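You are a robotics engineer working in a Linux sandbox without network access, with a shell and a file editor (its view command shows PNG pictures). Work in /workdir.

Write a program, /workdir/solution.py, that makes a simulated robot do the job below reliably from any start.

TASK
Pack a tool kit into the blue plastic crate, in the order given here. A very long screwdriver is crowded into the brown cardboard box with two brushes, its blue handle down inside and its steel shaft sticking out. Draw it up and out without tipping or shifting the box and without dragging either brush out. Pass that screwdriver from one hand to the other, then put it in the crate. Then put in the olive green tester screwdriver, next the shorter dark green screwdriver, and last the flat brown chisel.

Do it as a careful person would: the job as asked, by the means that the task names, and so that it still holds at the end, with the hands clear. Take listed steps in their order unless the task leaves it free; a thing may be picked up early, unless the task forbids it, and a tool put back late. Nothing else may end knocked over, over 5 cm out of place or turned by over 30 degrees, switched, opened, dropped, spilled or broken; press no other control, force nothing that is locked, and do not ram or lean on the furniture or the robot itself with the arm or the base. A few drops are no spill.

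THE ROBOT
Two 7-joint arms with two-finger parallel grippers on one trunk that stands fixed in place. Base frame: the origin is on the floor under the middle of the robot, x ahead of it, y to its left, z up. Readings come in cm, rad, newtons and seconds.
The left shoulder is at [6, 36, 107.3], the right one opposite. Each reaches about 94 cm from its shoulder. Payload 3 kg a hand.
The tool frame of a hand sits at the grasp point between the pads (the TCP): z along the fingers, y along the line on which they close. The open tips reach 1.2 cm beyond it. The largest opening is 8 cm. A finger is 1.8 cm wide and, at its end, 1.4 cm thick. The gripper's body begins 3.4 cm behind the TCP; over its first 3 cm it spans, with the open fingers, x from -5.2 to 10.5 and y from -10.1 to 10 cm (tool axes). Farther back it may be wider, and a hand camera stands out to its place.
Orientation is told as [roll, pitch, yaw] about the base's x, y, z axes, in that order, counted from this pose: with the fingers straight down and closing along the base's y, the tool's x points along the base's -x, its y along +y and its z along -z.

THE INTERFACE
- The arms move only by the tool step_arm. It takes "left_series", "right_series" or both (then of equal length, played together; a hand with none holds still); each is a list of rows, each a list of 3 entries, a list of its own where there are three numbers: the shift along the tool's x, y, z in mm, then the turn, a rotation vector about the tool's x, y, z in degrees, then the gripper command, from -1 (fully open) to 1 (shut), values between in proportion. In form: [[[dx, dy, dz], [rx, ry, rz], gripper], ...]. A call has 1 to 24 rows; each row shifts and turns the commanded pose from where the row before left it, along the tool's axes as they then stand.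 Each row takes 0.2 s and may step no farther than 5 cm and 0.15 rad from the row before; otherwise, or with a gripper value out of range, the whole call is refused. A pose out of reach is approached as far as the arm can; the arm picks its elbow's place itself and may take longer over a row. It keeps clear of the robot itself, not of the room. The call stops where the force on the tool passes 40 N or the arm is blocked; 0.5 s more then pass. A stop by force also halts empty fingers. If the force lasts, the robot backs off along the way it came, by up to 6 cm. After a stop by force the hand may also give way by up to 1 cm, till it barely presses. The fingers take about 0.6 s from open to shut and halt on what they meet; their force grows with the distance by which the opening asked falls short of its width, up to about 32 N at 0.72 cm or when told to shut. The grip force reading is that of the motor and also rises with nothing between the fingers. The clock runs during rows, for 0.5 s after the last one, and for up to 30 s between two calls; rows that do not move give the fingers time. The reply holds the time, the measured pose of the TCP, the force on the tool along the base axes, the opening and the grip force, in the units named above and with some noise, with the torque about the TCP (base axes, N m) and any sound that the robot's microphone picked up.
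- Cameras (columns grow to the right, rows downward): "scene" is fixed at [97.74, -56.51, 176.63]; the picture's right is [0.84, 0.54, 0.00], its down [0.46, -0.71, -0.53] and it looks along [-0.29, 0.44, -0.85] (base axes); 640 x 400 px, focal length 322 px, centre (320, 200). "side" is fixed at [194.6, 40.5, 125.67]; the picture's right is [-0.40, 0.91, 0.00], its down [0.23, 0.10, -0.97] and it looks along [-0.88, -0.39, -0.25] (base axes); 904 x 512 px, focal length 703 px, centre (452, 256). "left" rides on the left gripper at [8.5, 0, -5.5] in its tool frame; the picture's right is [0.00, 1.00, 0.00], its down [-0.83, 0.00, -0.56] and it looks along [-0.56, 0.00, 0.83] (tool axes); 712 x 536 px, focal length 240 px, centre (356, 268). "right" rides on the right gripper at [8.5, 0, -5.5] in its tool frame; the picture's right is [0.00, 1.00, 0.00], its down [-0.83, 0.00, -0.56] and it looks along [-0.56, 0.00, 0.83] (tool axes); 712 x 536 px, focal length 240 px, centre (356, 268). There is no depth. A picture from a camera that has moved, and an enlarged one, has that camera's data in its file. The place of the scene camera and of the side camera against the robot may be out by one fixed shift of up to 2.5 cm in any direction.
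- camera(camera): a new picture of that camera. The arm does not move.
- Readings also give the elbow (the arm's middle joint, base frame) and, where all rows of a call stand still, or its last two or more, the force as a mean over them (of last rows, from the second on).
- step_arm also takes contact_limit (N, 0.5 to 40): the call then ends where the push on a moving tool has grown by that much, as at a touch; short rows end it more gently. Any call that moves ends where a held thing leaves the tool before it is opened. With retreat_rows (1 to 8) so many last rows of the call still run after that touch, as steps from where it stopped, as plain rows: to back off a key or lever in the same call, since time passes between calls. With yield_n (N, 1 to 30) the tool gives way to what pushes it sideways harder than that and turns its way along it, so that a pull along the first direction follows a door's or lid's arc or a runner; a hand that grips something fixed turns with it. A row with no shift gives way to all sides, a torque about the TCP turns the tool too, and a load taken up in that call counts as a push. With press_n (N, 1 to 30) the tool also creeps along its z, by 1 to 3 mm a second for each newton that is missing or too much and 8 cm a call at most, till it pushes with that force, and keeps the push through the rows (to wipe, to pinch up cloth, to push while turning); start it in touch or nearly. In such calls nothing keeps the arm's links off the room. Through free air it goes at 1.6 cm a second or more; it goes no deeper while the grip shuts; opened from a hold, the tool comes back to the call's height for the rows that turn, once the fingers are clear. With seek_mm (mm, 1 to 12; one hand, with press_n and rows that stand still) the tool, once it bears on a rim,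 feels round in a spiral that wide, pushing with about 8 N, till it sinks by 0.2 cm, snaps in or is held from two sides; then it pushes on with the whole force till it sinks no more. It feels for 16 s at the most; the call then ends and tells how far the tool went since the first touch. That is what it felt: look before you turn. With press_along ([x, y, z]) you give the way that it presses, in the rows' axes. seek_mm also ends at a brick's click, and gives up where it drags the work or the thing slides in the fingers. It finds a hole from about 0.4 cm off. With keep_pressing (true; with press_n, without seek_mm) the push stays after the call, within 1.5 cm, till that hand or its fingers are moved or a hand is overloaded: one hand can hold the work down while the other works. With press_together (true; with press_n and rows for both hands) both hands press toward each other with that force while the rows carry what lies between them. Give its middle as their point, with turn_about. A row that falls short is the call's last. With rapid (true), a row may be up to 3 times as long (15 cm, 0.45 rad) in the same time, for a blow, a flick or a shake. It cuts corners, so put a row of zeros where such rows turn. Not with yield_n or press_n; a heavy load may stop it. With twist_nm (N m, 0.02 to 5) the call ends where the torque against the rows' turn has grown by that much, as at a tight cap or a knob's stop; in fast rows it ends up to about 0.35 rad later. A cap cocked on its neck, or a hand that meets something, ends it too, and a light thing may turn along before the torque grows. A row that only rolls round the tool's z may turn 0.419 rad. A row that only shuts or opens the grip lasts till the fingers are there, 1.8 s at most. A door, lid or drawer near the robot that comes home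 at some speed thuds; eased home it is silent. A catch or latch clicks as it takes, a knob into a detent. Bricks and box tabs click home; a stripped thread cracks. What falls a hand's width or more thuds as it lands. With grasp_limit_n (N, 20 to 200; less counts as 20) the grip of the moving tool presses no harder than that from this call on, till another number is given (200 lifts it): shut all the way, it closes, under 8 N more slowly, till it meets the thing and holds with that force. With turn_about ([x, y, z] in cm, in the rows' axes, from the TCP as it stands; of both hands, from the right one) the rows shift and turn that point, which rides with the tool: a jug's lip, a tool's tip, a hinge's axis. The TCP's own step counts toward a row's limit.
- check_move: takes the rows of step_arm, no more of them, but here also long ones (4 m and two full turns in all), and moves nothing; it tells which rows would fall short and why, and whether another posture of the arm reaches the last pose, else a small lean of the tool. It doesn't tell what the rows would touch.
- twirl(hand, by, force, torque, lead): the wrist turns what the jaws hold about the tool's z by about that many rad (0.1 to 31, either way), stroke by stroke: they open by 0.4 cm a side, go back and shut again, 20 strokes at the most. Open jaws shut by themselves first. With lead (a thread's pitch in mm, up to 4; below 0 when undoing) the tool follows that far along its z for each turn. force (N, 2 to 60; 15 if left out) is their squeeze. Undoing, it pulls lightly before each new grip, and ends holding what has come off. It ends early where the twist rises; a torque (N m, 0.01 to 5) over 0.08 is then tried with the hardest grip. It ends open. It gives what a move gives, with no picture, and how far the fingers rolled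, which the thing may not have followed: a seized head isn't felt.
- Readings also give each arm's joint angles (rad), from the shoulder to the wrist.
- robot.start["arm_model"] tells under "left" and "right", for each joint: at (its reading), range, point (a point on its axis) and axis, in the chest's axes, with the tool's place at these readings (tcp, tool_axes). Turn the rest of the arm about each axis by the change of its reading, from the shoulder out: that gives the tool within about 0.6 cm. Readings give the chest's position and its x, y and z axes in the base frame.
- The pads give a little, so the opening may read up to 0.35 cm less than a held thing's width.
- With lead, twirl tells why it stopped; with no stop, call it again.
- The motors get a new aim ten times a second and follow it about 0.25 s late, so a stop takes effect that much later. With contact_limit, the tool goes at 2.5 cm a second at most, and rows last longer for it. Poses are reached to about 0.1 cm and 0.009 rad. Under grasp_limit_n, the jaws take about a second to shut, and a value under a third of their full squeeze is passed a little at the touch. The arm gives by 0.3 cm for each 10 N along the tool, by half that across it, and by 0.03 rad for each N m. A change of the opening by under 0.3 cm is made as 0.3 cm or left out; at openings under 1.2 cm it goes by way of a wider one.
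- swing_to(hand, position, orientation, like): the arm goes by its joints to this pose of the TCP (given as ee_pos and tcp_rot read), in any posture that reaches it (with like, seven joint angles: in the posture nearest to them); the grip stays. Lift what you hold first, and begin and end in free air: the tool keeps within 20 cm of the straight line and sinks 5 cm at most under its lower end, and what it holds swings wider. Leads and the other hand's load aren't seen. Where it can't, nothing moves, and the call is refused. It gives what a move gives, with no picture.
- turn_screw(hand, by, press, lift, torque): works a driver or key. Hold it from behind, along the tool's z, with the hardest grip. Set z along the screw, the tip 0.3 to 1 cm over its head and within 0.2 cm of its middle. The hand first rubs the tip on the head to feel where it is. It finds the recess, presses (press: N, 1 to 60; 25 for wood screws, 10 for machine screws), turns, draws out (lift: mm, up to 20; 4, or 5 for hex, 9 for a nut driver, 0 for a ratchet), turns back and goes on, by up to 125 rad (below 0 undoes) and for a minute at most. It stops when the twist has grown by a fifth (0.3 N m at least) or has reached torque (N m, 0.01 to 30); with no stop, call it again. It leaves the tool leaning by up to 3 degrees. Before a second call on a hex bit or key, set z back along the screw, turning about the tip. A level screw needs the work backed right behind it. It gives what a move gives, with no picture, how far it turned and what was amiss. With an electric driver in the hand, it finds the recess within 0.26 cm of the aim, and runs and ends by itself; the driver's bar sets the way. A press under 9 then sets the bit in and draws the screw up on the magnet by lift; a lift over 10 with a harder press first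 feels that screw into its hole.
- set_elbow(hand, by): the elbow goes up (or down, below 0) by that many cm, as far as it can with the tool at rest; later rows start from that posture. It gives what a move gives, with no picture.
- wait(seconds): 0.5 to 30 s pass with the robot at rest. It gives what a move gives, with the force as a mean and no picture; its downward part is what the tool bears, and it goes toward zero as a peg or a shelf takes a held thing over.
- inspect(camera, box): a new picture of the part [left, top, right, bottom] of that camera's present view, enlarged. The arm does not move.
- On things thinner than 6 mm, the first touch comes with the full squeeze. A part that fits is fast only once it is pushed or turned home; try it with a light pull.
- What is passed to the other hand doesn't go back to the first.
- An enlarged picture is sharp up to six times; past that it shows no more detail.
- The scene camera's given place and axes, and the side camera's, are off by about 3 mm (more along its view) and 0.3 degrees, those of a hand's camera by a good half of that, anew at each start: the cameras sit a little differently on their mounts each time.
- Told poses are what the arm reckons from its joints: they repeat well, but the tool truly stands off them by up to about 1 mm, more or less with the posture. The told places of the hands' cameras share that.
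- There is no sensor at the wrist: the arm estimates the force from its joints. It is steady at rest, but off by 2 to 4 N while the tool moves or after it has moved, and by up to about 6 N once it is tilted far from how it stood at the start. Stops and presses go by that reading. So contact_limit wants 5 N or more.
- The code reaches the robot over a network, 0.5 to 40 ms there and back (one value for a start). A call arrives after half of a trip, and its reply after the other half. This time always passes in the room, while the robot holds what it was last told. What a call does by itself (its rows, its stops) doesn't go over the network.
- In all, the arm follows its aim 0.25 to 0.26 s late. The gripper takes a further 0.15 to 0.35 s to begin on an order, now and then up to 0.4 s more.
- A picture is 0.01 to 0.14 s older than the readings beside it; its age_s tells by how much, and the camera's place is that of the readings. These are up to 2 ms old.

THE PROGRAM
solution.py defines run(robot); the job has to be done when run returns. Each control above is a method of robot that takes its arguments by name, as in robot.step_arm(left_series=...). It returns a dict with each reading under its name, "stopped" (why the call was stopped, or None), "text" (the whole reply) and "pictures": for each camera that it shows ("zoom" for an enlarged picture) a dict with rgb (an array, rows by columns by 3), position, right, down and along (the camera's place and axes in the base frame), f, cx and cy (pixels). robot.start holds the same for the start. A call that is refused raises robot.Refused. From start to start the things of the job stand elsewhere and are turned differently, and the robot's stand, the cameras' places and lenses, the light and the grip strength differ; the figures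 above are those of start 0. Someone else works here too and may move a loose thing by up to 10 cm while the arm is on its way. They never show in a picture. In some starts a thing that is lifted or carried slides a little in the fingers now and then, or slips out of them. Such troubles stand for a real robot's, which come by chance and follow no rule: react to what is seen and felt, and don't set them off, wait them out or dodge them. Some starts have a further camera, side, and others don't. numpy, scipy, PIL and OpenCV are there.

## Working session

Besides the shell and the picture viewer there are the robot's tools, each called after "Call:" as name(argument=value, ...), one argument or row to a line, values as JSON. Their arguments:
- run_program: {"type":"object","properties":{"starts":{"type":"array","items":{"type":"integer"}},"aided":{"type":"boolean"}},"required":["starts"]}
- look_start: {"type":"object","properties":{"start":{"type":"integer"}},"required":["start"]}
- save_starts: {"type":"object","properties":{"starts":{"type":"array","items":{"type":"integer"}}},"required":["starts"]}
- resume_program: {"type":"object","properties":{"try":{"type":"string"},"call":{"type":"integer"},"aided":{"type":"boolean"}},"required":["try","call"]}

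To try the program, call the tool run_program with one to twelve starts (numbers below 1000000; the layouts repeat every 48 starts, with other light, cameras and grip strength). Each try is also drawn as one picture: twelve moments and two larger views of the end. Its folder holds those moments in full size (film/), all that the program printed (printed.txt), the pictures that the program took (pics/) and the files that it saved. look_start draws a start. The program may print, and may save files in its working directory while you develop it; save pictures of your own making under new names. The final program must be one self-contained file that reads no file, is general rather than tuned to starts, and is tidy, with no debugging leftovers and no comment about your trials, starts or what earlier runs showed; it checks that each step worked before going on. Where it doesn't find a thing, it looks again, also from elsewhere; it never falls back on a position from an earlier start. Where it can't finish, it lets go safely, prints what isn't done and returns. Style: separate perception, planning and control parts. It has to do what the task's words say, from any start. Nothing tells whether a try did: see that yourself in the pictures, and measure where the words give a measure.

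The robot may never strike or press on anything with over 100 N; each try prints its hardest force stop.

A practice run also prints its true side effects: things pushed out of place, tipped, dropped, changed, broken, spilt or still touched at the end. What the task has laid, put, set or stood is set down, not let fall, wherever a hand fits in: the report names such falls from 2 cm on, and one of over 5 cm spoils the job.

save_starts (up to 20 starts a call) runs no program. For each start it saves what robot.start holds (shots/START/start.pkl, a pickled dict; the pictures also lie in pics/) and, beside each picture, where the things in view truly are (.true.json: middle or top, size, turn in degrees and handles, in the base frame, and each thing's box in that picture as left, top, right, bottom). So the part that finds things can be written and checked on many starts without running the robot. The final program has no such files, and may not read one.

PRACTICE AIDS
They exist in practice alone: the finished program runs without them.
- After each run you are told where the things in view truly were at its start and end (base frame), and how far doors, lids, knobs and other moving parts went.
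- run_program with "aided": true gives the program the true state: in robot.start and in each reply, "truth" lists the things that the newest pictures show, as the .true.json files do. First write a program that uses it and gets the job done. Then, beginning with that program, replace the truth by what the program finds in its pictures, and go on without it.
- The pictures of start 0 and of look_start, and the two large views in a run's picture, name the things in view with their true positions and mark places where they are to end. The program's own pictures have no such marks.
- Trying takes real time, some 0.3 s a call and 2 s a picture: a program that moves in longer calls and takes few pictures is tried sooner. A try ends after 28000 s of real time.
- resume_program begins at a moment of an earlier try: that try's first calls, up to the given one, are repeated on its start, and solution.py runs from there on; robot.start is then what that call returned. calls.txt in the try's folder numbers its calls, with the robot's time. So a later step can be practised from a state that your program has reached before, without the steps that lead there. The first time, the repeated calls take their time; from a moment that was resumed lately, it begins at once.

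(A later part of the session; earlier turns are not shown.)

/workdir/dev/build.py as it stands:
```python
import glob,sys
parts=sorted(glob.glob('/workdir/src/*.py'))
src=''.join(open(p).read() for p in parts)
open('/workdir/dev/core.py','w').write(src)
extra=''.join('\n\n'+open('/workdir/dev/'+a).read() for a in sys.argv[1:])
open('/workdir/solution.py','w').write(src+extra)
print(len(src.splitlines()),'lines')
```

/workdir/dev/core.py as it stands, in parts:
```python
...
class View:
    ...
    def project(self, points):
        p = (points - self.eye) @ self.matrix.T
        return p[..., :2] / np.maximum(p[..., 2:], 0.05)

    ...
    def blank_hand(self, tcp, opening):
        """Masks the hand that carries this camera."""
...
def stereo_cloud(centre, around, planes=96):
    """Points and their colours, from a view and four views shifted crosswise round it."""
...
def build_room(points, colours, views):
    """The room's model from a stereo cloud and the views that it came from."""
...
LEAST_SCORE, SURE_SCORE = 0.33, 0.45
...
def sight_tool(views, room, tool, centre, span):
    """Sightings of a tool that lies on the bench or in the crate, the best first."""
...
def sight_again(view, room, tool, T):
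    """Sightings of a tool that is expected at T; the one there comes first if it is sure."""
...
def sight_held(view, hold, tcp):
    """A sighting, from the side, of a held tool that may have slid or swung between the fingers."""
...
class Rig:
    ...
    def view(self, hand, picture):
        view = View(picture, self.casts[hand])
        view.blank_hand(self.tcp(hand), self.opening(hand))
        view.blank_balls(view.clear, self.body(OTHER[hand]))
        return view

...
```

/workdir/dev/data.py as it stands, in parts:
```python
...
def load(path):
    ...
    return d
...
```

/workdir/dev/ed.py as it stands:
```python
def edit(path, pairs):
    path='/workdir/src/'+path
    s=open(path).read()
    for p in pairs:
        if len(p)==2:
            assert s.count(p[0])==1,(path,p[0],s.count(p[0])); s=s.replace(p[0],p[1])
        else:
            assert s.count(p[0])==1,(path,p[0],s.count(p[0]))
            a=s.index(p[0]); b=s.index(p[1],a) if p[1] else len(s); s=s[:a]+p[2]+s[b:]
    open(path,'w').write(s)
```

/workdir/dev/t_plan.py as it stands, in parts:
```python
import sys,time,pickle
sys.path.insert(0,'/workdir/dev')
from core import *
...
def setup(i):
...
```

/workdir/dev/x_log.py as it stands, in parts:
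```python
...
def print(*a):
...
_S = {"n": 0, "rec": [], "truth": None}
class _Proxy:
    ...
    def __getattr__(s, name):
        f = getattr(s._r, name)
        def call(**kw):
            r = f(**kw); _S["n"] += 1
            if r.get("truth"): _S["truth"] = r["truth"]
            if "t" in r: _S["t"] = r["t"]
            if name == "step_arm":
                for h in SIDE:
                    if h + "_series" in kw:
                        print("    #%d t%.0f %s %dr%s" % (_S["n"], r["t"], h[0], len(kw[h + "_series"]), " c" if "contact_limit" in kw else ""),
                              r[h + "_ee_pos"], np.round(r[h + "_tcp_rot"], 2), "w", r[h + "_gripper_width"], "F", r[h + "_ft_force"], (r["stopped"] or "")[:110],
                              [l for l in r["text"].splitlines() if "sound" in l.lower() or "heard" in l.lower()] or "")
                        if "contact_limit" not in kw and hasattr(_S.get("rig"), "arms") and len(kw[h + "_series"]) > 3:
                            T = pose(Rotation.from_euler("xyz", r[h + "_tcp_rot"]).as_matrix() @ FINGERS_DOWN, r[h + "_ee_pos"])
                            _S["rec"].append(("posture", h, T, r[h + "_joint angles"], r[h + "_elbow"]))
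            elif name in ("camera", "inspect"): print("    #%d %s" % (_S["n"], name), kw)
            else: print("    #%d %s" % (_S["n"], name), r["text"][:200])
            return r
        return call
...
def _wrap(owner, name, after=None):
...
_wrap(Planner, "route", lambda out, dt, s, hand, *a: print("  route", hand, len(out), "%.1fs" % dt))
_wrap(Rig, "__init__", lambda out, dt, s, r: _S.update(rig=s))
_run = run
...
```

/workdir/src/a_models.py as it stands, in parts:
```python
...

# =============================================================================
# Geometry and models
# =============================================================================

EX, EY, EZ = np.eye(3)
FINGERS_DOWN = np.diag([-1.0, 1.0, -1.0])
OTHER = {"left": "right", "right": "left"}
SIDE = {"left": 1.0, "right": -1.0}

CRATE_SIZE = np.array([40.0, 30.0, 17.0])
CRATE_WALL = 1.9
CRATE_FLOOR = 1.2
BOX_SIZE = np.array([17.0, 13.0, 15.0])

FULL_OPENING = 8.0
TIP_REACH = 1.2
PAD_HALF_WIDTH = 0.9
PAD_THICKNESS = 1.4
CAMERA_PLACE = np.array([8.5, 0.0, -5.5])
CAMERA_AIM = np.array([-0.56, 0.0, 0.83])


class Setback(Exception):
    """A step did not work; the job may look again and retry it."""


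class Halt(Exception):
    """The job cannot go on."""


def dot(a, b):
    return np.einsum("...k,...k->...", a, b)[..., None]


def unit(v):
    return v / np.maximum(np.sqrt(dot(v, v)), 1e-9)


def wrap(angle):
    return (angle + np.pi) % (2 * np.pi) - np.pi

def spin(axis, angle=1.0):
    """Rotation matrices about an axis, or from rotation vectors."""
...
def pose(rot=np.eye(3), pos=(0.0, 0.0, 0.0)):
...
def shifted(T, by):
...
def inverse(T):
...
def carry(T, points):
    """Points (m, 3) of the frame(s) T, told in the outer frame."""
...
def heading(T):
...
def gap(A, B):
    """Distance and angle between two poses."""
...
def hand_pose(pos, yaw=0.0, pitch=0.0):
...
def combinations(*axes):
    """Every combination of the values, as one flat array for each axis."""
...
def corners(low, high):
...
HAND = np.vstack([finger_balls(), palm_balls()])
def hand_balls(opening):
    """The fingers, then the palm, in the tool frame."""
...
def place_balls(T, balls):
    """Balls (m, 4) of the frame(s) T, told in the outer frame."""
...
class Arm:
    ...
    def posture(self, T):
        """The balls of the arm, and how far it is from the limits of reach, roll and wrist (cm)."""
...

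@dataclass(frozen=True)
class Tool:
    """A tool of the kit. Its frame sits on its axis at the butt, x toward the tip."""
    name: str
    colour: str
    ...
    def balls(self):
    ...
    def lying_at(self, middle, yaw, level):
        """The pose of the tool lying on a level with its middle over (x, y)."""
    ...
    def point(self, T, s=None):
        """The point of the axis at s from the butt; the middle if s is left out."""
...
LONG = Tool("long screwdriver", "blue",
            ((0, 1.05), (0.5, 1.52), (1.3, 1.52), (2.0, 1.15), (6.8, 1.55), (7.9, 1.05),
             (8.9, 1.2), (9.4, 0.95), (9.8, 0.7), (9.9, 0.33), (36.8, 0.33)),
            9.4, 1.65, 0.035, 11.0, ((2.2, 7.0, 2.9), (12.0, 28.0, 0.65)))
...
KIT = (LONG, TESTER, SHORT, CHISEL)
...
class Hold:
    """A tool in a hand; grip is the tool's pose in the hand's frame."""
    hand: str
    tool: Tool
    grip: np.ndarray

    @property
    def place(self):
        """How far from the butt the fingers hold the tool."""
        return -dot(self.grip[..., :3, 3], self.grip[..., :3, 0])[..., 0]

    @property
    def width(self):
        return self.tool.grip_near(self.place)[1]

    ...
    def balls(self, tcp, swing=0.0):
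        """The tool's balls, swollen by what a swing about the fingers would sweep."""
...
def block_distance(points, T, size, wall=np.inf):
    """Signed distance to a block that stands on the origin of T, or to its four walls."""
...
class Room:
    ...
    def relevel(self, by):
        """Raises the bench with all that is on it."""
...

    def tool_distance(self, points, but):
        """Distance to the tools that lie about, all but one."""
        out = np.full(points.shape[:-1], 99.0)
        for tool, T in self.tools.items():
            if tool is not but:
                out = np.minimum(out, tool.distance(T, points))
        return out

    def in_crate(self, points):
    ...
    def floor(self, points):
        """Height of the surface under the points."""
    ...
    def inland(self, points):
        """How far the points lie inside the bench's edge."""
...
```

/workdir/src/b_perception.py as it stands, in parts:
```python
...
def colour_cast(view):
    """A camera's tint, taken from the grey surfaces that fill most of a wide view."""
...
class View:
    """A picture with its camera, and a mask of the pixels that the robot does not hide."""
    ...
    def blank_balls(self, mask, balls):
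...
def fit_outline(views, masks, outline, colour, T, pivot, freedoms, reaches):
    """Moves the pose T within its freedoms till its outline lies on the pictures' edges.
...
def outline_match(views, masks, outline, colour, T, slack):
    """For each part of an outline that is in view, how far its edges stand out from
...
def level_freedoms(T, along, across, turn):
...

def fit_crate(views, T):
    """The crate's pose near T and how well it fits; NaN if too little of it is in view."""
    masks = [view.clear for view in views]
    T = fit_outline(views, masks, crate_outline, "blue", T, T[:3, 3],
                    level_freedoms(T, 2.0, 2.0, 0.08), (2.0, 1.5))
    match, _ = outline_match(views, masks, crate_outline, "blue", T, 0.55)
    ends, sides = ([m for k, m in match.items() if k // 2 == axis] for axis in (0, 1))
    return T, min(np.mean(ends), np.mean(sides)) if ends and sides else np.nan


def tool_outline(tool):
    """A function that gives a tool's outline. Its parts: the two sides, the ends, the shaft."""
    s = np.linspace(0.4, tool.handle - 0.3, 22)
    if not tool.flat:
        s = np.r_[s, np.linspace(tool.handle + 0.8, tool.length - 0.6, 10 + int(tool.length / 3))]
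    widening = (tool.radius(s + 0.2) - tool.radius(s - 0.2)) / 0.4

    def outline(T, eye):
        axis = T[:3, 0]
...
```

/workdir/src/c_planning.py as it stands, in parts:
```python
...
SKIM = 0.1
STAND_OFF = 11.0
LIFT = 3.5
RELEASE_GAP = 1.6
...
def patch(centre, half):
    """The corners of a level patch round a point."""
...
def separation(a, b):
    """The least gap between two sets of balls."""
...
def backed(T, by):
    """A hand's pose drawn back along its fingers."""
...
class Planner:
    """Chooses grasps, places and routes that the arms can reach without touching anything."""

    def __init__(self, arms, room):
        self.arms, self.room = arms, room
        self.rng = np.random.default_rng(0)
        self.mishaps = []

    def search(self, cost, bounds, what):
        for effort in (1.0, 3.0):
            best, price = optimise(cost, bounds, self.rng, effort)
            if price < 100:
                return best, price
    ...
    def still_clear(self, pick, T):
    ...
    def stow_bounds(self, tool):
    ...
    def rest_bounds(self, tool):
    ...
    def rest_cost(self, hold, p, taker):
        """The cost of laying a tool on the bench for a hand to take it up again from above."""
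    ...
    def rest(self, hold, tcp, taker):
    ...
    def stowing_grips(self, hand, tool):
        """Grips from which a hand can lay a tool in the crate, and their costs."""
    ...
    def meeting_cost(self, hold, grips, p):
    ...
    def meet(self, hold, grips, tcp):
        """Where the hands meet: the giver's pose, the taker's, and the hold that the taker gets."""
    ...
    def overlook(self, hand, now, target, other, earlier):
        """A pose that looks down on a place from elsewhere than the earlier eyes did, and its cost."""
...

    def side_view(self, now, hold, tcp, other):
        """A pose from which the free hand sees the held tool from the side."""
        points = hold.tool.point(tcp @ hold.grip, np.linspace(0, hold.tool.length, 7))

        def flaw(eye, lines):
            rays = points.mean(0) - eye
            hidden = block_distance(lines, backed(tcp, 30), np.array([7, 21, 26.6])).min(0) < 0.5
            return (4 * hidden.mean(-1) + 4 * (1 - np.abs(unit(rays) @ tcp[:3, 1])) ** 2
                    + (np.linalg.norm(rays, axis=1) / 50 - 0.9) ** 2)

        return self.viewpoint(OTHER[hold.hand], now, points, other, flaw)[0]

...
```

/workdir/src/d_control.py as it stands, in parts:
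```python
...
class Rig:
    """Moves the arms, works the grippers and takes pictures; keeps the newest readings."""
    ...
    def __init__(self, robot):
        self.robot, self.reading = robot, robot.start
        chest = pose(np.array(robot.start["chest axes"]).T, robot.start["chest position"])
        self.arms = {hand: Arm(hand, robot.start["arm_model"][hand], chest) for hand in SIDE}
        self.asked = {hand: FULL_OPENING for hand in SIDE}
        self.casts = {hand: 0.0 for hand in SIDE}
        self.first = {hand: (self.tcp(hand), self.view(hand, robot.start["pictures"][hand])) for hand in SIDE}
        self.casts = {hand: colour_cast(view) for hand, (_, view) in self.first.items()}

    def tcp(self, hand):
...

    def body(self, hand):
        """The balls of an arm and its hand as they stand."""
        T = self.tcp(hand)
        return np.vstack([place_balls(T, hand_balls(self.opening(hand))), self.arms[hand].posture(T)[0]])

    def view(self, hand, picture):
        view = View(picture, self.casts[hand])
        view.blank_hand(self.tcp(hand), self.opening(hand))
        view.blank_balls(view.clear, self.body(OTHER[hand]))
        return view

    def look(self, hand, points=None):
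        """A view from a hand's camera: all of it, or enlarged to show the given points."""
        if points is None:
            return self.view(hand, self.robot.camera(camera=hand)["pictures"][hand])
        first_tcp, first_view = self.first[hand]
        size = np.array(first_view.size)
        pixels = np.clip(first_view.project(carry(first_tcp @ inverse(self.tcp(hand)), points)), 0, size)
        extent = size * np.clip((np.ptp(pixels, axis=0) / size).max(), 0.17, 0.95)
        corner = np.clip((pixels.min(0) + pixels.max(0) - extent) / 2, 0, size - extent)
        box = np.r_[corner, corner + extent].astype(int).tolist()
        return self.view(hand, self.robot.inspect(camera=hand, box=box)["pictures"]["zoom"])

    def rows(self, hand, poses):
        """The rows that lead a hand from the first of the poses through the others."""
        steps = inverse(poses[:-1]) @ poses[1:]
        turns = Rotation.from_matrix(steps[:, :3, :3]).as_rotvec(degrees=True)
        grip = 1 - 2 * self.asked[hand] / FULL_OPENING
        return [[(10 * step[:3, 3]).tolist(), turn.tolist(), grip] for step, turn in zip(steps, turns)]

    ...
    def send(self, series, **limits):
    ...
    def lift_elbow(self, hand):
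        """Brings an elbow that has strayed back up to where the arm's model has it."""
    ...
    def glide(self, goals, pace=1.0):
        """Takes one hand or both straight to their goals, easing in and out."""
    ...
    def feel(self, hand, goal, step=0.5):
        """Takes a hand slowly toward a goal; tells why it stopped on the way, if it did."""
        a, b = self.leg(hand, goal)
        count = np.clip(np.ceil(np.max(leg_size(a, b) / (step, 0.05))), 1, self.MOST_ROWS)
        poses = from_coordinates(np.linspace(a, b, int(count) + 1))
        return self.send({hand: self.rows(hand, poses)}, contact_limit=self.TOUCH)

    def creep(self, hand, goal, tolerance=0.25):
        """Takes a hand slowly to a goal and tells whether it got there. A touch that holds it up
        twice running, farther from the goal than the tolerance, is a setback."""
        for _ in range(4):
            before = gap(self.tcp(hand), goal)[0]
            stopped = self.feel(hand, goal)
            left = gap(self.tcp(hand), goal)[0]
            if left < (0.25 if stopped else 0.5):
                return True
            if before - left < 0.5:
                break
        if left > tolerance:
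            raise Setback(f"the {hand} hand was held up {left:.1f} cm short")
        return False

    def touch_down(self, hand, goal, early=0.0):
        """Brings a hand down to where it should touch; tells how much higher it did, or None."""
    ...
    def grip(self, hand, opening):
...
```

```bash
cd /workdir && cat > /tmp/e2.py <<'EOF'
import sys; sys.path.insert(0,'/workdir/dev')
from ed import edit
edit('b_perception.py',[
("def fit_crate(views, T):","def tool_outline(tool):",'''def crate_match(views, T):
    """How well the crate fits at T; 0 if too little of it is in view."""
    match, _ = outline_match(views, [view.clear for view in views], crate_outline, "blue", T, 0.55)
    ends, sides = ([m for k, m in match.items() if k // 2 == axis] for axis in (0, 1))
    return min(np.mean(ends), np.mean(sides)) if ends and sides else 0.0


def fit_crate(views, T, rise=0.0):
    """The crate's pose near T, its height free by rise, and how well it fits."""
    freedoms = level_freedoms(T, 2.0, 2.0, 0.08) + [np.r_[EZ * rise, 0, 0, 0]]
    T = fit_outline(views, [view.clear for view in views], crate_outline, "blue", T, T[:3, 3], freedoms, (2.0, 1.5))
    return T, crate_match(views, T)


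def seek_crate(view, T, span, turn=0.0, rise=0.0):
    """The crate's pose within a span and a turn of T, and how well it fits."""
    shifts = np.linspace(-span, span, int(span) + 1)
    starts = [T @ pose(spin(EZ, yaw), (x, y, 0)) for x, y, yaw
              in zip(*combinations(shifts, shifts, np.linspace(-turn, turn, int(turn / 0.06) + 1)))]
    starts.sort(key=lambda start: -crate_match([view], start))
    return max((fit_crate([view], start, rise) for start in starts[:12]), key=lambda fit: fit[1])


'''),
])
EOF
python3 /tmp/e2.py; python3 dev/build.py; cat > dev/t_scene.py <<'EOF'
import sys; sys.path.insert(0,'/workdir/dev')
from t_plan import *
rng=np.random.default_rng(1)
for i in range(int(sys.argv[1]),int(sys.argv[2])):
    P,room=setup(i); s=pickle.load(open(f'/workdir/shots/{i}/start.pkl','rb'))
    def mkv(off=0):
        p=dict(s['pictures']['scene']); p['position']=np.array(p['position'])+off
        v=View(p); v=View(p,colour_cast(v))
        for h in SIDE:
            T=hand_pose(s[h+'_ee_pos']); v.blank_balls(v.clear,np.vstack([place_balls(T,hand_balls(8.)),P.arms[h].posture(T)[0]]))
        return v
    t0=time.time(); T,sc=seek_crate(mkv(),room.crate,4,0,2.5); off=room.crate[:3,3]-T[:3,3]; v=mkv(off)
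    o='%2d off %s yaw %.1f score %.2f -> %.2f %.1fs |'%(i,off,np.degrees(wrap(heading(T)-heading(room.crate))),sc,crate_match([v],room.crate),time.time()-t0)
    for k in range(2):
        a=rng.uniform(0,6.28); W=room.crate@pose(spin(EZ,rng.uniform(-.3,.3)),rng.uniform(3,10)*np.array([np.cos(a),np.sin(a),0]))
        t0=time.time(); T,sc=seek_crate(v,W,10,0.36); o+=' stay %.2f err %.1f %.1f s%.2f %.1fs |'%(crate_match([v],W),gap(T,room.crate)[0],np.degrees(gap(T,room.crate)[1]),sc,time.time()-t0)
    print(o)
EOF
(python3 dev/t_scene.py 0 30 > /tmp/a.txt &  python3 dev/t_scene.py 30 60 > /tmp/b.txt; wait); cat /tmp/a.txt /tmp/b.txt
```

```text
1827 lines
 0 off [ 1.67 -0.4  -0.29] yaw 0.3 score 0.74 -> 0.74 0.4s | stay 0.15 err 0.1 0.3 s0.74 2.8s | stay 0.11 err 0.1 0.0 s0.74 2.8s |
 1 off [-1.08 -0.97 -0.14] yaw 0.4 score 0.81 -> 0.80 0.3s | stay 0.10 err 0.0 0.3 s0.81 3.2s | stay 0.16 err 0.1 1.3 s0.82 2.8s |
 2 off [-1.03  0.28 -0.23] yaw -0.1 score 0.80 -> 0.80 0.3s | stay 0.09 err 0.1 0.1 s0.80 2.7s | stay 0.13 err 0.0 0.0 s0.80 3.1s |
 3 off [ 0.8  -0.9  -0.05] yaw -0.1 score 0.81 -> 0.81 0.5s | stay 0.15 err 0.0 0.2 s0.81 3.2s | stay 0.11 err 0.0 0.3 s0.81 3.2s |
 4 off [ 0.67  0.18 -0.33] yaw -0.2 score 0.68 -> 0.68 0.3s | stay 0.16 err 0.2 0.8 s0.69 4.2s | stay 0.15 err 0.2 0.8 s0.69 2.9s |
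 5 off [-0.4  -1.38 -0.47] yaw 0.2 score 0.84 -> 0.84 0.3s | stay 0.11 err 0.0 0.2 s0.84 3.1s | stay 0.13 err 0.0 0.2 s0.84 3.1s |
 6 off [ 0.31 -1.56  0.42] yaw 0.5 score 0.69 -> 0.70 0.3s | stay 0.21 err 0.1 0.2 s0.70 3.0s | stay 0.09 err 0.1 0.3 s0.70 2.9s |
 7 off [ 0.09 -0.29 -0.43] yaw -0.1 score 0.77 -> 0.77 0.3s | stay 0.10 err 0.0 0.3 s0.77 2.8s | stay 0.09 err 0.0 0.3 s0.77 2.9s |
 8 off [ 0.65 -0.01 -0.53] yaw 0.6 score 0.79 -> 0.79 0.3s | stay 0.12 err 0.1 0.9 s0.79 3.1s | stay 0.16 err 0.1 0.7 s0.79 4.7s |
 9 off [ 0.14 -0.4  -0.71] yaw 0.1 score 0.79 -> 0.79 0.4s | stay 0.16 err 0.1 0.2 s0.79 4.4s | stay 0.13 err 0.1 0.2 s0.79 3.5s |
10 off [-0.01  0.7   0.34] yaw 0.0 score 0.56 -> 0.56 0.3s | stay 0.22 err 0.0 0.5 s0.56 3.4s | stay 0.12 err 0.0 0.1 s0.56 4.4s |
11 off [-1.91 -0.98 -1.93] yaw -0.1 score 0.78 -> 0.78 0.5s | stay 0.08 err 0.1 0.5 s0.78 4.7s | stay 0.09 err 0.2 1.3 s0.78 4.4s |
12 off [-0.11  1.56  0.05] yaw 0.1 score 0.78 -> 0.78 0.5s | stay 0.14 err 0.2 1.4 s0.78 4.8s | stay 0.15 err 0.2 1.2 s0.78 4.8s |
13 off [-1.58 -0.39 -0.57] yaw 0.1 score 0.79 -> 0.79 0.5s | stay 0.10 err 0.2 1.3 s0.79 4.5s | stay 0.08 err 0.1 0.9 s0.78 3.4s |
14 off [-0.12 -0.83  0.05] yaw 0.3 score 0.80 -> 0.80 0.3s | stay 0.10 err 0.0 0.4 s0.80 3.8s | stay 0.09 err 0.0 0.3 s0.80 4.3s |
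15 off [0.58 0.03 0.08] yaw 0.8 score 0.78 -> 0.78 0.4s | stay 0.16 err 0.1 0.3 s0.78 4.6s | stay 0.30 err 0.1 1.9 s0.78 4.5s |
16 off [-1.38 -1.3  -0.57] yaw -0.3 score 0.77 -> 0.75 0.4s | stay 0.13 err 0.2 0.9 s0.77 3.1s | stay 0.33 err 0.1 0.5 s0.77 4.1s |
17 off [-0.67  0.97 -0.14] yaw -0.1 score 0.82 -> 0.81 0.4s | stay 0.09 err 0.1 0.2 s0.82 3.8s | stay 0.05 err 0.0 0.2 s0.82 3.1s |
18 off [-1.31 -0.63 -0.58] yaw -0.3 score 0.82 -> 0.82 0.4s | stay 0.11 err 0.0 0.3 s0.82 3.6s | stay 0.11 err 0.1 0.4 s0.82 3.5s |
19 off [-1.02 -0.54  0.03] yaw -0.3 score 0.75 -> 0.75 0.5s | stay 0.12 err 0.0 0.4 s0.75 4.7s | stay 0.10 err 0.0 0.5 s0.75 4.7s |
20 off [ 0.92 -0.47 -0.36] yaw -0.7 score 0.77 -> 0.76 0.5s | stay 0.11 err 0.0 0.8 s0.77 4.6s | stay 0.12 err 0.0 0.9 s0.77 4.3s |
21 off [-0.98  0.3  -0.26] yaw -0.1 score 0.77 -> 0.77 0.3s | stay 0.10 err 0.0 0.4 s0.77 4.5s | stay 0.17 err 0.0 0.3 s0.77 4.9s |
22 off [ 0.75 -0.58 -0.08] yaw 0.3 score 0.78 -> 0.78 0.5s | stay 0.10 err 0.1 0.3 s0.78 4.7s | stay 0.16 err 0.0 0.3 s0.78 4.3s |
23 off [-1.4  -0.88 -0.39] yaw -0.4 score 0.81 -> 0.81 0.4s | stay 0.06 err 0.0 0.5 s0.81 3.8s | stay 0.12 err 0.1 0.5 s0.81 4.5s |
24 off [-1.18 -0.82 -0.41] yaw 0.0 score 0.77 -> 0.77 0.5s | stay 0.12 err 0.0 0.1 s0.77 4.4s | stay 0.07 err 0.0 0.2 s0.77 4.5s |
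25 off [ 0.78 -0.46  0.4 ] yaw -0.6 score 0.78 -> 0.78 0.4s | stay 0.08 err 0.1 0.7 s0.78 4.5s | stay 0.11 err 0.0 0.4 s0.78 3.9s |
26 off [ 0.15  0.05 -0.13] yaw 0.1 score 0.63 -> 0.63 0.3s | stay 0.03 err 0.2 0.8 s0.63 2.8s | stay 0.09 err 0.1 0.7 s0.64 3.2s |
27 off [-1.05 -0.27 -0.38] yaw -0.4 score 0.77 -> 0.77 0.3s | stay 0.07 err 0.2 1.7 s0.77 3.8s | stay 0.18 err 0.0 0.5 s0.77 4.4s |
28 off [ 0.93 -0.48 -0.32] yaw 0.1 score 0.81 -> 0.81 0.4s | stay 0.13 err 0.0 0.3 s0.82 4.4s | stay 0.11 err 0.0 0.2 s0.82 4.4s |
29 off [ 0.23 -0.69 -0.8 ] yaw -0.1 score 0.77 -> 0.77 0.4s | stay 0.09 err 0.1 0.4 s0.76 4.6s | stay 0.15 err 0.0 0.3 s0.76 4.6s |
30 off [ 0.2   1.14 -0.21] yaw 0.1 score 0.78 -> 0.78 0.4s | stay 0.20 err 0.1 0.1 s0.78 3.8s | stay 0.09 err 0.2 1.3 s0.78 4.2s |
31 off [ 0.73  0.7  -0.78] yaw 0.2 score 0.81 -> 0.81 0.3s | stay 0.10 err 0.0 0.3 s0.81 3.1s | stay 0.13 err 0.0 0.3 s0.81 3.5s |
32 off [-0.41  1.63 -0.62] yaw -0.1 score 0.80 -> 0.80 0.5s | stay 0.10 err 0.2 0.2 s0.81 2.9s | stay 0.12 err 0.1 0.1 s0.80 2.9s |
33 off [-0.06 -0.67 -0.81] yaw 0.0 score 0.76 -> 0.76 0.3s | stay 0.12 err 0.0 0.2 s0.76 3.0s | stay 0.14 err 0.0 0.2 s0.76 2.8s |
34 off [ 0.89 -0.24 -0.34] yaw 0.1 score 0.79 -> 0.79 0.3s | stay 0.14 err 0.3 1.4 s0.79 3.1s | stay 0.13 err 0.0 0.1 s0.79 2.9s |
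35 off [-0.04 -0.11 -0.32] yaw -0.3 score 0.58 -> 0.58 0.3s | stay 0.14 err 0.1 0.2 s0.58 3.2s | stay 0.15 err 0.0 0.2 s0.58 2.8s |
36 off [-0.39  0.4  -0.06] yaw 0.4 score 0.76 -> 0.76 0.3s | stay 0.11 err 0.1 0.4 s0.76 3.3s | stay 0.17 err 0.1 0.3 s0.76 3.2s |
37 off [ 0.69  0.75 -0.55] yaw 0.3 score 0.79 -> 0.80 0.4s | stay 0.12 err 0.0 0.1 s0.80 3.0s | stay 0.20 err 0.0 0.2 s0.79 2.8s |
38 off [-1.02 -0.18 -0.78] yaw 0.2 score 0.79 -> 0.79 0.3s | stay 0.12 err 0.0 0.4 s0.79 3.4s | stay 0.14 err 0.0 0.2 s0.79 4.0s |
39 off [ 0.92 -0.29 -0.32] yaw 0.6 score 0.80 -> 0.79 0.5s | stay 0.19 err 0.0 0.5 s0.80 4.7s | stay 0.12 err 0.0 0.6 s0.80 4.6s |
40 off [-0.32  0.79 -0.15] yaw -0.0 score 0.70 -> 0.70 0.5s | stay 0.18 err 0.0 0.3 s0.70 4.5s | stay 0.16 err 0.1 0.7 s0.71 4.6s |
41 off [ 0.66 -0.64 -0.2 ] yaw 0.5 score 0.81 -> 0.81 0.4s | stay 0.09 err 0.1 0.5 s0.81 4.5s | stay 0.13 err 0.1 0.6 s0.81 3.8s |
42 off [-0.85 -0.53 -0.02] yaw 0.1 score 0.78 -> 0.78 0.4s | stay 0.13 err 0.2 0.9 s0.78 4.4s | stay 0.12 err 0.0 0.2 s0.78 4.2s |
43 off [-1.14  0.48 -0.17] yaw 0.4 score 0.66 -> 0.66 0.5s | stay 0.09 err 0.0 0.7 s0.66 3.3s | stay 0.10 err 0.1 0.4 s0.66 3.3s |
44 off [-0.15 -0.56  0.48] yaw -0.3 score 0.72 -> 0.72 0.5s | stay 0.15 err 0.3 1.3 s0.73 3.7s | stay 0.12 err 0.3 0.3 s0.72 4.5s |
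45 off [ 0.66 -0.05  0.43] yaw 0.5 score 0.78 -> 0.78 0.4s | stay 0.11 err 0.0 0.4 s0.78 3.1s | stay 0.15 err 0.0 0.3 s0.78 3.6s |
46 off [-0.88 -0.75  0.68] yaw 0.1 score 0.75 -> 0.75 0.5s | stay 0.08 err 0.1 0.7 s0.77 4.2s | stay 0.13 err 0.0 0.7 s0.78 3.0s |
47 off [ 0.93  0.55 -0.18] yaw -0.2 score 0.73 -> 0.73 0.3s | stay 0.09 err 0.1 0.1 s0.73 3.0s | stay 0.14 err 0.0 0.1 s0.73 3.3s |
48 off [ 1.08  1.07 -1.  ] yaw 0.3 score 0.76 -> 0.76 0.3s | stay 0.12 err 0.0 0.6 s0.76 2.8s | stay 0.10 err 0.1 0.6 s0.76 2.8s |
49 off [-1.19  0.93 -1.17] yaw -0.1 score 0.77 -> 0.77 0.3s | stay 0.12 err 0.2 0.1 s0.77 2.9s | stay 0.10 err 0.2 0.3 s0.77 2.9s |
50 off [-1.51  0.14 -0.24] yaw 0.0 score 0.81 -> 0.81 0.4s | stay 0.13 err 0.0 0.1 s0.81 4.4s | stay 0.13 err 0.1 0.7 s0.81 5.1s |
51 off [ 1.77 -0.74 -0.3 ] yaw -0.1 score 0.84 -> 0.84 0.5s | stay 0.09 err 0.0 0.3 s0.84 4.8s | stay 0.15 err 0.1 1.0 s0.85 3.7s |
52 off [-0.9  -1.21 -0.09] yaw 0.0 score 0.75 -> 0.75 0.4s | stay 0.15 err 0.1 0.8 s0.77 4.2s | stay 0.07 err 0.1 0.1 s0.74 4.5s |
53 off [ 0.32 -0.75 -1.08] yaw -0.1 score 0.79 -> 0.79 0.5s | stay -0.01 err 0.1 0.0 s0.80 4.6s | stay 0.09 err 0.2 1.0 s0.80 3.7s |
54 off [ 0.17 -0.73 -0.06] yaw 0.7 score 0.78 -> 0.78 0.3s | stay 0.14 err 0.0 0.7 s0.78 3.6s | stay 0.16 err 0.0 1.0 s0.78 3.6s |
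55 off [-1.93 -0.66  0.39] yaw -0.2 score 0.78 -> 0.78 0.4s | stay 0.15 err 0.1 0.6 s0.78 4.4s | stay 0.12 err 0.1 0.8 s0.78 4.5s |
56 off [-0.95  0.11 -0.25] yaw 0.0 score 0.77 -> 0.77 0.5s | stay 0.09 err 0.0 0.3 s0.77 4.8s | stay 0.16 err 0.0 0.3 s0.77 4.8s |
57 off [-0.66  0.43 -0.21] yaw 0.3 score 0.82 -> 0.81 0.4s | stay 0.11 err 0.0 0.3 s0.82 3.7s | stay 0.14 err 0.0 0.4 s0.82 3.1s |
58 off [ 1.23  0.57 -0.12] yaw -0.4 score 0.73 -> 0.73 0.3s | stay 0.11 err 0.0 0.3 s0.73 4.0s | stay 0.11 err 0.3 0.8 s0.73 4.3s |
59 off [-0.89  0.79 -1.24] yaw -1.0 score 0.78 -> 0.77 0.5s | stay 0.09 err 0.1 0.9 s0.78 4.1s | stay 0.21 err 0.1 1.1 s0.78 4.2s |
```

```bash
cd /workdir && cat > /tmp/e3.py <<'EOF'
import sys; sys.path.insert(0,'/workdir/dev')
from ed import edit
edit('a_models.py',[
("""

@dataclass(frozen=True)
class Tool:""",'''
    def body(self, T, opening=FULL_OPENING):
        """The balls of the hand and the arm."""
        return np.concatenate([place_balls(T, hand_balls(opening)), self.posture(T)[0]], -2)


@dataclass(frozen=True)
class Tool:'''),
("    def tool_distance(self, points, but):",'''    def move_crate(self, T):
        """Puts the crate at a new pose, with the tools that are in it."""
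        for tool, lying in self.tools.items():
            if self.in_crate(tool.point(lying)):
                self.tools[tool] = T @ inverse(self.crate) @ lying
        self.crate = T

    def tool_distance(self, points, but):'''),
])
edit('c_planning.py',[
("""    def __init__(self, arms, room):
        self.arms, self.room = arms, room
        self.rng = np.random.default_rng(0)
        self.mishaps = []
""","""    def __init__(self, arms, room, mishaps=()):
        self.arms, self.room, self.mishaps = arms, room, mishaps
        self.rng = np.random.default_rng(0)
"""),
("    def side_view(self, now, hold, tcp, other):",'''    def search_places(self, last_seen):
        """Places at which to look for a tool: where it was last seen, then all over the bench."""
        places = np.c_[combinations((58.0, 84.0), np.arange(-44.0, 45, 22))]
        places = np.vstack([self.room.crate[:2, 3], places[self.room.inland(places) > -5]])
        centre = (60, 0) if last_seen is None else last_seen[:2]
        places = sorted(places, key=lambda place: np.linalg.norm(place - centre))
        return [np.r_[place, self.room.level] for place in [centre] * 2 + places * 2]

    def side_view(self, now, hold, tcp, other):'''),
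])
edit('d_control.py',[
("""        self.casts = {hand: 0.0 for hand in SIDE}
        self.first = {hand: (self.tcp(hand), self.view(hand, robot.start["pictures"][hand])) for hand in SIDE}
        self.casts = {hand: colour_cast(view) for hand, (_, view) in self.first.items()}
""","""        self.mishaps = []
        self.casts = dict.fromkeys((*SIDE, "scene"), 0.0)
        self.casts = {camera: colour_cast(self.view(camera, robot.start)) for camera in self.casts}
        self.first_views = {camera: self.view(camera, robot.start) for camera in self.casts}
        self.first_poses = {hand: self.tcp(hand) for hand in SIDE}
"""),
("    def body(self, hand):","    def rows(self, hand, poses):",'''    def body(self, hand):
        return self.arms[hand].body(self.tcp(hand), self.opening(hand))

    def view(self, camera, reply):
        """A camera's picture in a reply, with the robot masked out."""
        pictures = reply["pictures"]
        view = View(pictures["zoom" if "zoom" in pictures else camera], self.casts[camera])
        for hand in SIDE:
            if hand == camera:
                view.blank_hand(self.tcp(hand), self.opening(hand))
            else:
                view.blank_balls(view.clear, self.body(hand) + (0, 0, 0, 0 if camera in SIDE else 2))
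        return view

    def look(self, camera):
        return self.view(camera, self.robot.camera(camera=camera))

    def look_closely(self, hand, points):
        """A view from a hand's camera, enlarged to show the given points."""
        first, since = self.first_views[hand], self.first_poses[hand] @ inverse(self.tcp(hand))
        size = np.array(first.size)
        pixels = np.clip(first.project(carry(since, points)), 0, size)
        extent = size * np.clip((np.ptp(pixels, axis=0) / size).max(), 0.17, 0.95)
        corner = np.clip((pixels.min(0) + pixels.max(0) - extent) / 2, 0, size - extent)
        box = np.r_[corner, corner + extent].astype(int).tolist()
        return self.view(hand, self.robot.inspect(camera=hand, box=box))

'''),
("""        return self.send({hand: self.rows(hand, poses)}, contact_limit=self.TOUCH)
""","""        opening = self.opening(hand)
        stopped = self.send({hand: self.rows(hand, poses)}, contact_limit=self.TOUCH)
        if self.opening(hand) < opening / 2:
            raise Setback(f"the {hand} hand lost what it held")
        return stopped
"""),
("""        if left > tolerance:
""","""        if left > tolerance:
            self.mishaps.append(goal)
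"""),
])
open('/workdir/src/e_job.py','w').write('''

# =============================================================================
# The job
# =============================================================================

PARKING = {hand: hand_pose((50, side * 52, 121), -side * 0.5, -0.2) for hand, side in SIDE.items()}
SURVEY = {"left": hand_pose((66, 14, 120), 0, 0.05), "right": hand_pose((66, -26, 120), 0, 0.05)}
SURVEY_CROSS = np.array([(5.5, 0, 0), (0, 4, 0), (-4, 0, 0), (0, -6, 0), (0, 0, 0)])
SURVEY_SHIFTS = np.array([(0, 0, 0), (4, 10, 2), (-6, 4, 5)])
MOST_STEPS = 24


class Job:
    """Packs the kit tool by tool; after a setback it looks again and goes on from what it finds."""

    def __init__(self, robot):
        self.rig = Rig(robot)
        self.room = self.planner = self.crate_in_scene = None
        self.packer = self.packer_grips = self.hold = None
        self.last_seen = {}
        self.passed = False
        self.relaid, self.packed = set(), []

    # ---- looking ------------------------------------------------------------

    def survey_from(self, shift):
        views = {hand: [] for hand in SIDE}
        for step in SURVEY_CROSS:
            self.rig.glide({hand: shifted(SURVEY[hand], shift + step) for hand in SIDE})
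            for hand in SIDE:
                views[hand].append(self.rig.look(hand))
        points, colours = zip(*(stereo_cloud(cross[-1], cross[:-1]) for cross in views.values()))
        return build_room(np.vstack(points), np.vstack(colours), views["left"][::2] + views["right"][-1:])

    def survey(self):
        """Builds the room's model and notes where the tools lie."""
        rig = self.rig
        for shift in SURVEY_SHIFTS:
            try:
                self.room = room = self.survey_from(shift)
                break
            except Setback as setback:
                print(f"Survey: {setback}; looking from elsewhere.")
        else:
            raise Halt("the bench with the crate was not found")
        self.planner = Planner(rig.arms, room, rig.mishaps)
        self.packer = "left" if room.crate[1, 3] > 0 else "right"
        self.crate_in_scene = seek_crate(rig.first_views["scene"], room.crate, 4, rise=2.5)[0]
        views = [rig.look_closely(hand, patch(np.r_[rig.tcp(hand)[:2, 3], room.level], (25, 28))) for hand in SIDE]
        for tool in KIT:
            self.note(tool, sight_tool(views, room, tool, np.array([60, 0, room.level]), np.array([40, 55])))

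    def crate_moved(self):
        """Follows the crate in the scene camera; tells whether it stands elsewhere than it did."""
        view, before = self.rig.look("scene"), self.crate_in_scene
        match = crate_match([view], before)
        if match > 0.5:
            return False
        T, better = seek_crate(view, before, 11, 0.36)
        if better < max(match + 0.25, 0.5) or np.dot(gap(T, before), (1, 20)) < 1.5:
            return False
        self.room.move_crate(self.room.crate @ inverse(before) @ T)
        self.crate_in_scene = T
        print("The crate has been moved.")
        return True

    def note(self, tool, sightings):
        """Enters the best sighting of a tool in the room's model, or strikes the tool from it."""
        self.room.tools.pop(tool, None)
        if sightings and sightings[0].score > LEAST_SCORE:
            self.room.tools[tool] = sightings[0].pose
            self.last_seen[tool] = tool.point(sightings[0].pose)
        return self.room.tools.get(tool)

    def look_over(self, target, eyes):
        """A view down on a place, from whichever hand has the better way to it."""
        rig, options = self.rig, []
        for hand in SIDE:
            with suppress(Setback):
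                T, price = self.planner.overlook(hand, rig.tcp(hand), target, rig.body(OTHER[hand]), eyes)
                options.append((price, hand, T))
        if not options:
            raise Setback("no hand can look at the place")
        _, hand, T = min(options, key=lambda option: option[0])
        self.travel(hand, T)
        rig.grip(hand, FULL_OPENING)
        view = rig.look_closely(hand, patch(target, (24, 24)))
        eyes.append(view.eye)
        return view

    def locate(self, tool):
        """Where a tool lies; if that is not known, the hands look for it from place to place."""
        eyes = []
        for target in self.planner.search_places(self.last_seen.get(tool)):
            if tool in self.room.tools:
                break
            with suppress(Setback):
                self.note(tool, sight_tool([self.look_over(target, eyes)], self.room, tool, target, 28))
        if tool not in self.room.tools:
            raise Halt(f"the {tool.name} was not found")
        return self.room.tools[tool]

    def watch(self, tcp):
        """Takes the free hand to where it sees the held tool from the side, with its hand at tcp."""
        rig, hand = self.rig, self.hold.hand
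        watcher, bodies = OTHER[hand], np.vstack([rig.body(hand), rig.arms[hand].body(tcp)])
        self.travel(watcher, self.planner.side_view(rig.tcp(watcher), self.hold, tcp, bodies))

    def review_grip(self):
        """Has the free hand's camera measure how the held tool sits, if need be from a better
        place; tells whether that has changed."""
        rig, hold = self.rig, self.hold
        tcp = rig.tcp(hold.hand)
        ends, margin = carry(tcp, hold.ends()), 3 + 0.2 * hold.lever
        for again in (False, True):
            if again:
                self.watch(tcp)
            view = rig.look_closely(OTHER[hold.hand], corners(ends.min(0) - margin, ends.max(0) + margin))
            sighting = sight_held(view, hold, tcp)
            self.check_hold()
            if sighting.score > SURE_SCORE and sighting.shown > 0.2:
                self.hold = Hold(hold.hand, hold.tool, inverse(tcp) @ sighting.pose)
                break
        return np.linalg.norm(self.hold.ends() - hold.ends(), axis=1).max() > 1.2

    # ---- moving -------------------------------------------------------------

    def holds(self, hand):
        return self.hold is not None and self.hold.hand == hand

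    def check_hold(self):
        """Makes sure that the fingers still hold the tool."""
        hold = self.hold
        if hold and self.rig.opening(hold.hand) < 0.5 * min(width for _, _, width in hold.tool.grips):
            self.last_seen[hold.tool] = hold.tool.point(self.rig.tcp(hold.hand) @ hold.grip, hold.tool.balance)
            self.hold = None
            raise Setback(f"the {hold.tool.name} slipped out of the {hold.hand} hand")

    def route(self, hand, goal):
        rig, other = self.rig, self.rig.body(OTHER[hand])
        if self.holds(OTHER[hand]):
            other = np.vstack([other, self.hold.balls(rig.tcp(OTHER[hand]))])
        opening = max(rig.opening(hand), rig.asked[hand])
        return self.planner.route(hand, rig.tcp(hand), goal, opening, self.hold if self.holds(hand) else None, other)

    def follow(self, hand, route):
        for T in route:
            self.rig.glide({hand: T}, 0.8 if self.holds(hand) else 1.0)
            self.rig.lift_elbow(hand)
            self.check_hold()

    def travel(self, hand, goal):
        """Takes a hand to a goal by a clear route; the other hand makes way if it has to."""
        if np.sum(gap(self.rig.tcp(hand), goal)) > 0.05:
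            try:
                route = self.route(hand, goal)
            except Setback:
                self.park(OTHER[hand])
                route = self.route(hand, goal)
            self.follow(hand, route)

    def park(self, hand):
        """Takes an empty hand out of the way."""
        if not self.holds(hand) and gap(self.rig.tcp(hand), PARKING[hand])[0] > 2:
            self.follow(hand, self.route(hand, PARKING[hand]))

    # ---- the steps ----------------------------------------------------------

    def hand_for(self, tool):
        """The hand that has to take a tool up for its next step."""
        return OTHER[self.packer] if tool is LONG and not self.passed else self.packer

    def choose_pick(self, tool, T):
        """The way to take a tool: for passing it, for laying it in the crate, or for laying it nearer."""
        planner, hand = self.planner, self.hand_for(tool)
        if hand == self.packer:
            bounds, sequel = planner.stow_bounds(tool), planner.stow_cost
        else:
            self.packer_grips = grips = planner.stowing_grips(self.packer, tool)
            bounds, sequel = planner.MEETING_BOUNDS, lambda hold, p: planner.meeting_cost(hold, grips, p)
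        best, price = None, np.inf
        with suppress(Setback):
            best, price = planner.pick(hand, tool, T, bounds, sequel)
        if price < 5 or (best and tool in self.relaid):
            return best
        price -= planner.stowing_grips(self.packer, tool)[1].min() + 3
        for helper in (hand,) if tool is LONG and self.passed else SIDE:
            with suppress(Setback):
                pick, cost = planner.pick(helper, tool, T, planner.rest_bounds(tool),
                                          lambda hold, p: planner.rest_cost(hold, p, hand))
                if cost < price:
                    best, price = pick, cost
                    best.relay = True
        if best is None:
            raise Setback(f"there is no clear way to take the {tool.name}")
        return best

    def fetch(self, tool):
        """Takes a tool up, unless a close look shows that it no longer lies as it did."""
        rig, room = self.rig, self.room
        expected = self.locate(tool)
        pick = self.choose_pick(tool, expected)
        hand = pick.hand
        self.park(OTHER[hand])
        rig.asked[hand] = float(pick.opening)
        planned = pick.grasp(expected, room.floor(tool.point(expected)))[0]
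        self.travel(hand, backed(planned, STAND_OFF))
        T = self.note(tool, sight_again(rig.look(hand), room, tool, expected))
        if T is None:
            raise Setback(f"the {tool.name} is not where it was seen")
        if tool.flat and T[:3, 0] @ expected[:3, 0] < 0:
            T = T @ pose(spin(EZ, np.pi), tool.length * EX)
        grasp, hold = pick.grasp(T, room.floor(tool.point(T)))
        distance, angle = gap(grasp, planned)
        if distance > 2.0 or angle > 0.25 or not self.planner.still_clear(pick, T):
            return
        rig.glide({hand: backed(grasp, STAND_OFF - 2)})
        error = rig.touch_down(hand, shifted(grasp, -SKIM * EZ))
        if error is not None:
            rig.glide({hand: shifted(rig.tcp(hand), SKIM * EZ)})
        rig.grip(hand, 0)
        if not -0.45 < rig.opening(hand) - hold.width < 0.5 + 4 * abs(pick.way[3]):
            found = rig.opening(hand)
            rig.grip(hand, pick.opening)
            raise Setback(f"the fingers closed to {found:.1f} cm, not on the {tool.name}")
        self.hold = hold
        del room.tools[tool]
        room.relevel(error or 0.0)
        rig.creep(hand, shifted(rig.tcp(hand), LIFT * EZ))
        if pick.relay:
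            self.lay_nearer()

    def hand_over(self):
        """Passes the held tool to the other hand."""
        rig, planned = self.rig, self.hold
        giver, taker, tool = planned.hand, OTHER[planned.hand], planned.tool
        giving, taking, taken = self.planner.meet(planned, self.packer_grips, rig.tcp(giver))
        opening = float(taken.width + 3.5)
        if separation(rig.body(taker), place_balls(giving, HAND)) < 15:
            self.park(taker)
        self.travel(giver, giving)
        rig.asked[taker] = opening
        self.travel(taker, backed(taking, STAND_OFF))
        self.review_grip()
        aim = rig.tcp(giver) @ self.hold.grip @ inverse(giving @ planned.grip) @ taking
        if gap(aim, taking)[0] > 4:
            return
        self.travel(taker, backed(aim, STAND_OFF - 2))
        rig.creep(taker, aim, 0.6)
        self.check_hold()
        rig.grip(taker, 0)
        if abs(rig.opening(taker) - taken.width) > 0.45:
            rig.grip(taker, opening)
            rig.creep(taker, backed(aim, STAND_OFF))
            raise Setback(f"the {taker} hand did not get hold of the {tool.name}")
        self.hold, self.passed = taken, True
        rig.grip(giver, planned.width + 3.5)
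        rig.creep(giver, backed(rig.tcp(giver), STAND_OFF))
        self.check_hold()

    def release(self, rise):
        """Lets go of the tool, which rests on something, and rises; tells where it should now lie."""
        rig, hand, tool = self.rig, self.hold.hand, self.hold.tool
        self.check_hold()
        T = rig.tcp(hand) @ self.hold.grip
        rig.grip(hand, self.hold.width + RELEASE_GAP)
        self.hold = None
        self.last_seen[tool] = middle = tool.point(T)
        self.room.tools[tool] = tool.lying_at(middle, heading(T), self.room.floor(middle))
        rig.creep(hand, shifted(rig.tcp(hand), rise * EZ))
        return self.room.tools[tool]

    def set_down(self, berth):
        """Lowers the held tool to its berth and lets go; tells where it should now lie."""
        rig, hand = self.rig, self.hold.hand
        if berth.gap > 0.3:
            rig.creep(hand, berth.tcp, 1.0)
        elif rig.touch_down(hand, shifted(berth.tcp, -berth.gap * EZ), 1.2) is not None:
            rig.glide({hand: shifted(rig.tcp(hand), (SKIM + abs(berth.tcp[2, 1]) * RELEASE_GAP / 2) * EZ)})
        return self.release(berth.rise)

    def lay_nearer(self):
        """Lays the held tool on the open bench, where the hand that needs it can take it well."""
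        hand, tool = self.hold.hand, self.hold.tool
        berth = self.planner.rest(self.hold, self.rig.tcp(hand), self.hand_for(tool))
        self.travel(hand, shifted(berth.tcp, berth.rise * EZ))
        self.relaid.add(tool)
        self.set_down(berth)

    def stow(self):
        """Lays the held tool in the crate and makes sure that it lies there."""
        rig, room, hand, tool = self.rig, self.room, self.hold.hand, self.hold.tool
        self.crate_moved()
        try:
            berth = self.planner.stow(self.hold, rig.tcp(hand))
        except Setback:
            return self.lay_nearer()
        if block_distance(rig.tcp(hand)[:3, 3], room.crate, CRATE_SIZE) < -CRATE_WALL:
            self.travel(hand, shifted(berth.tcp, LIFT * EZ))
        else:
            entry = shifted(berth.tcp, berth.rise * EZ)
            if tool is LONG:
                self.watch(entry)
            self.travel(hand, entry)
            if self.crate_moved() or (tool is LONG and self.review_grip()):
                return
        expected = self.set_down(berth)
        self.note(tool, sight_again(rig.look(hand), room, tool, expected))
        if room.in_crate(tool.point(self.locate(tool))):
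            self.packed.append(tool)

    def recover(self):
        """After a setback, draws the empty hands back from whatever they are near."""
        with suppress(Setback):
            self.check_hold()
        for hand in SIDE:
            T = self.rig.tcp(hand)
            if not self.holds(hand) and T[2, 3] < self.room.level + 6:
                with suppress(Setback):
                    self.rig.grip(hand, max(self.rig.opening(hand), self.rig.asked[hand]))
                    self.rig.creep(hand, shifted(T, 6 * EZ) if self.room.in_crate(T[:3, 3]) else backed(T, 8))

    def pack(self, tool):
        for _ in range(MOST_STEPS):
            try:
                if self.hold is None:
                    self.fetch(tool)
                elif self.hold.hand != self.hand_for(tool):
                    self.lay_nearer()
                elif self.hold.hand == self.packer:
                    self.stow()
                else:
                    self.hand_over()
            except Setback as setback:
                print(f"Setback: {setback}.")
                self.recover()
            if tool in self.packed:
                print(f"The {tool.name} is in the crate.")
                return
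        raise Halt(f"the {tool.name} could not be packed")

    def lower_here(self):
        """Sets the held tool down on whatever is under it."""
        hand = self.hold.hand
        goal = self.rig.tcp(hand)
        goal[2, 3] = self.room.level
        self.rig.creep(hand, goal, np.inf)
        self.rig.glide({hand: shifted(self.rig.tcp(hand), 3 * SKIM * EZ)})
        self.release(2 * LIFT)

    def finish(self):
        """Sets down what is still held and takes the hands out of the way."""
        for way in (self.lay_nearer, self.lower_here):
            if self.hold:
                with suppress(Setback):
                    way()
        for hand in (*SIDE, *SIDE):
            with suppress(Setback):
                self.park(hand)


def run(robot):
    job = Job(robot)
    try:
        job.survey()
        for tool in KIT:
            job.pack(tool)
    except Halt as reason:
        print(f"Stopped: {reason}.")
        print("Not packed: " + ", ".join(tool.name for tool in KIT if tool not in job.packed) + ".")
    if job.planner:
        job.finish()
''')
edit('c_planning.py',[
("""    tool: Tool
    way: np.ndarray
""","""    tool: Tool
    way: np.ndarray
    relay: bool = False     # whether the tool is only to be laid where it can be taken better
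""")])
EOF
python3 /tmp/e3.py && python3 - <<'EOF'
import re
p='/workdir/dev/x_log.py'; s=open(p).read()
s=s.replace('''        f = getattr(s._r, name)
''','''        f = getattr(s._r, name)
        if name == "Refused": return f
''')
s=s.replace('''            else: print("    #%d %s" % (_S["n"], name), r["text"][:200])''','''            else: print("    #%d %s" % (_S["n"], name), kw, r["stopped"])''')
s=s.replace('''[l for l in r["text"].splitlines() if "sound" in l.lower() or "heard" in l.lower()] or "")''','''[l[:200] for l in r["text"].splitlines() if "sound" in l.lower() or "heard" in l.lower() or "out of reach" in l] or "")''')
s=s.replace('''_wrap(Rig, "__init__"''','''def _a_moved(out, dt, job):
    print("  crate moved", out, "%.1fs" % dt, "match %.2f" % _S.get("match", -1), [(t["name"], t.get("centre")) for t in _S["truth"] or [] if t["name"] in ("box", "plastic crate")])
_wrap(Job, "crate_moved", _a_moved); _wrap(globals(), "crate_match", lambda out, dt, *a: _S.update(match=out))
_wrap(Rig, "__init__"''')
open(p,'w').write(s)
EOF
python3 dev/build.py x_log.py && python3 - <<'EOF'
import pickle,numpy as np
for s in (150,162,164,170,180,181):
    C=pickle.load(open(f'/workdir/dev/cloud{s}.pkl','rb')); P=np.vstack([c[0] for c in C])
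    for sgn in (1,-1):
        m=(P[:,0]>15)&(P[:,0]<80)&(sgn*P[:,1]>45)&(P[:,2]>96)
        q=P[m]; print(s,sgn,m.sum(),np.percentile(sgn*q[:,1],[1,10,50]).round() if len(q) else '',np.percentile(q[:,2],[50,99]).round() if len(q) else '')
EOF
```

```text
1925 lines
150 1 0  
150 -1 0  
162 1 0  
162 -1 0  
164 1 0  
164 -1 0  
170 1 0  
170 -1 0  
180 1 0  
180 -1 0  
181 1 0  
181 -1 0  
```

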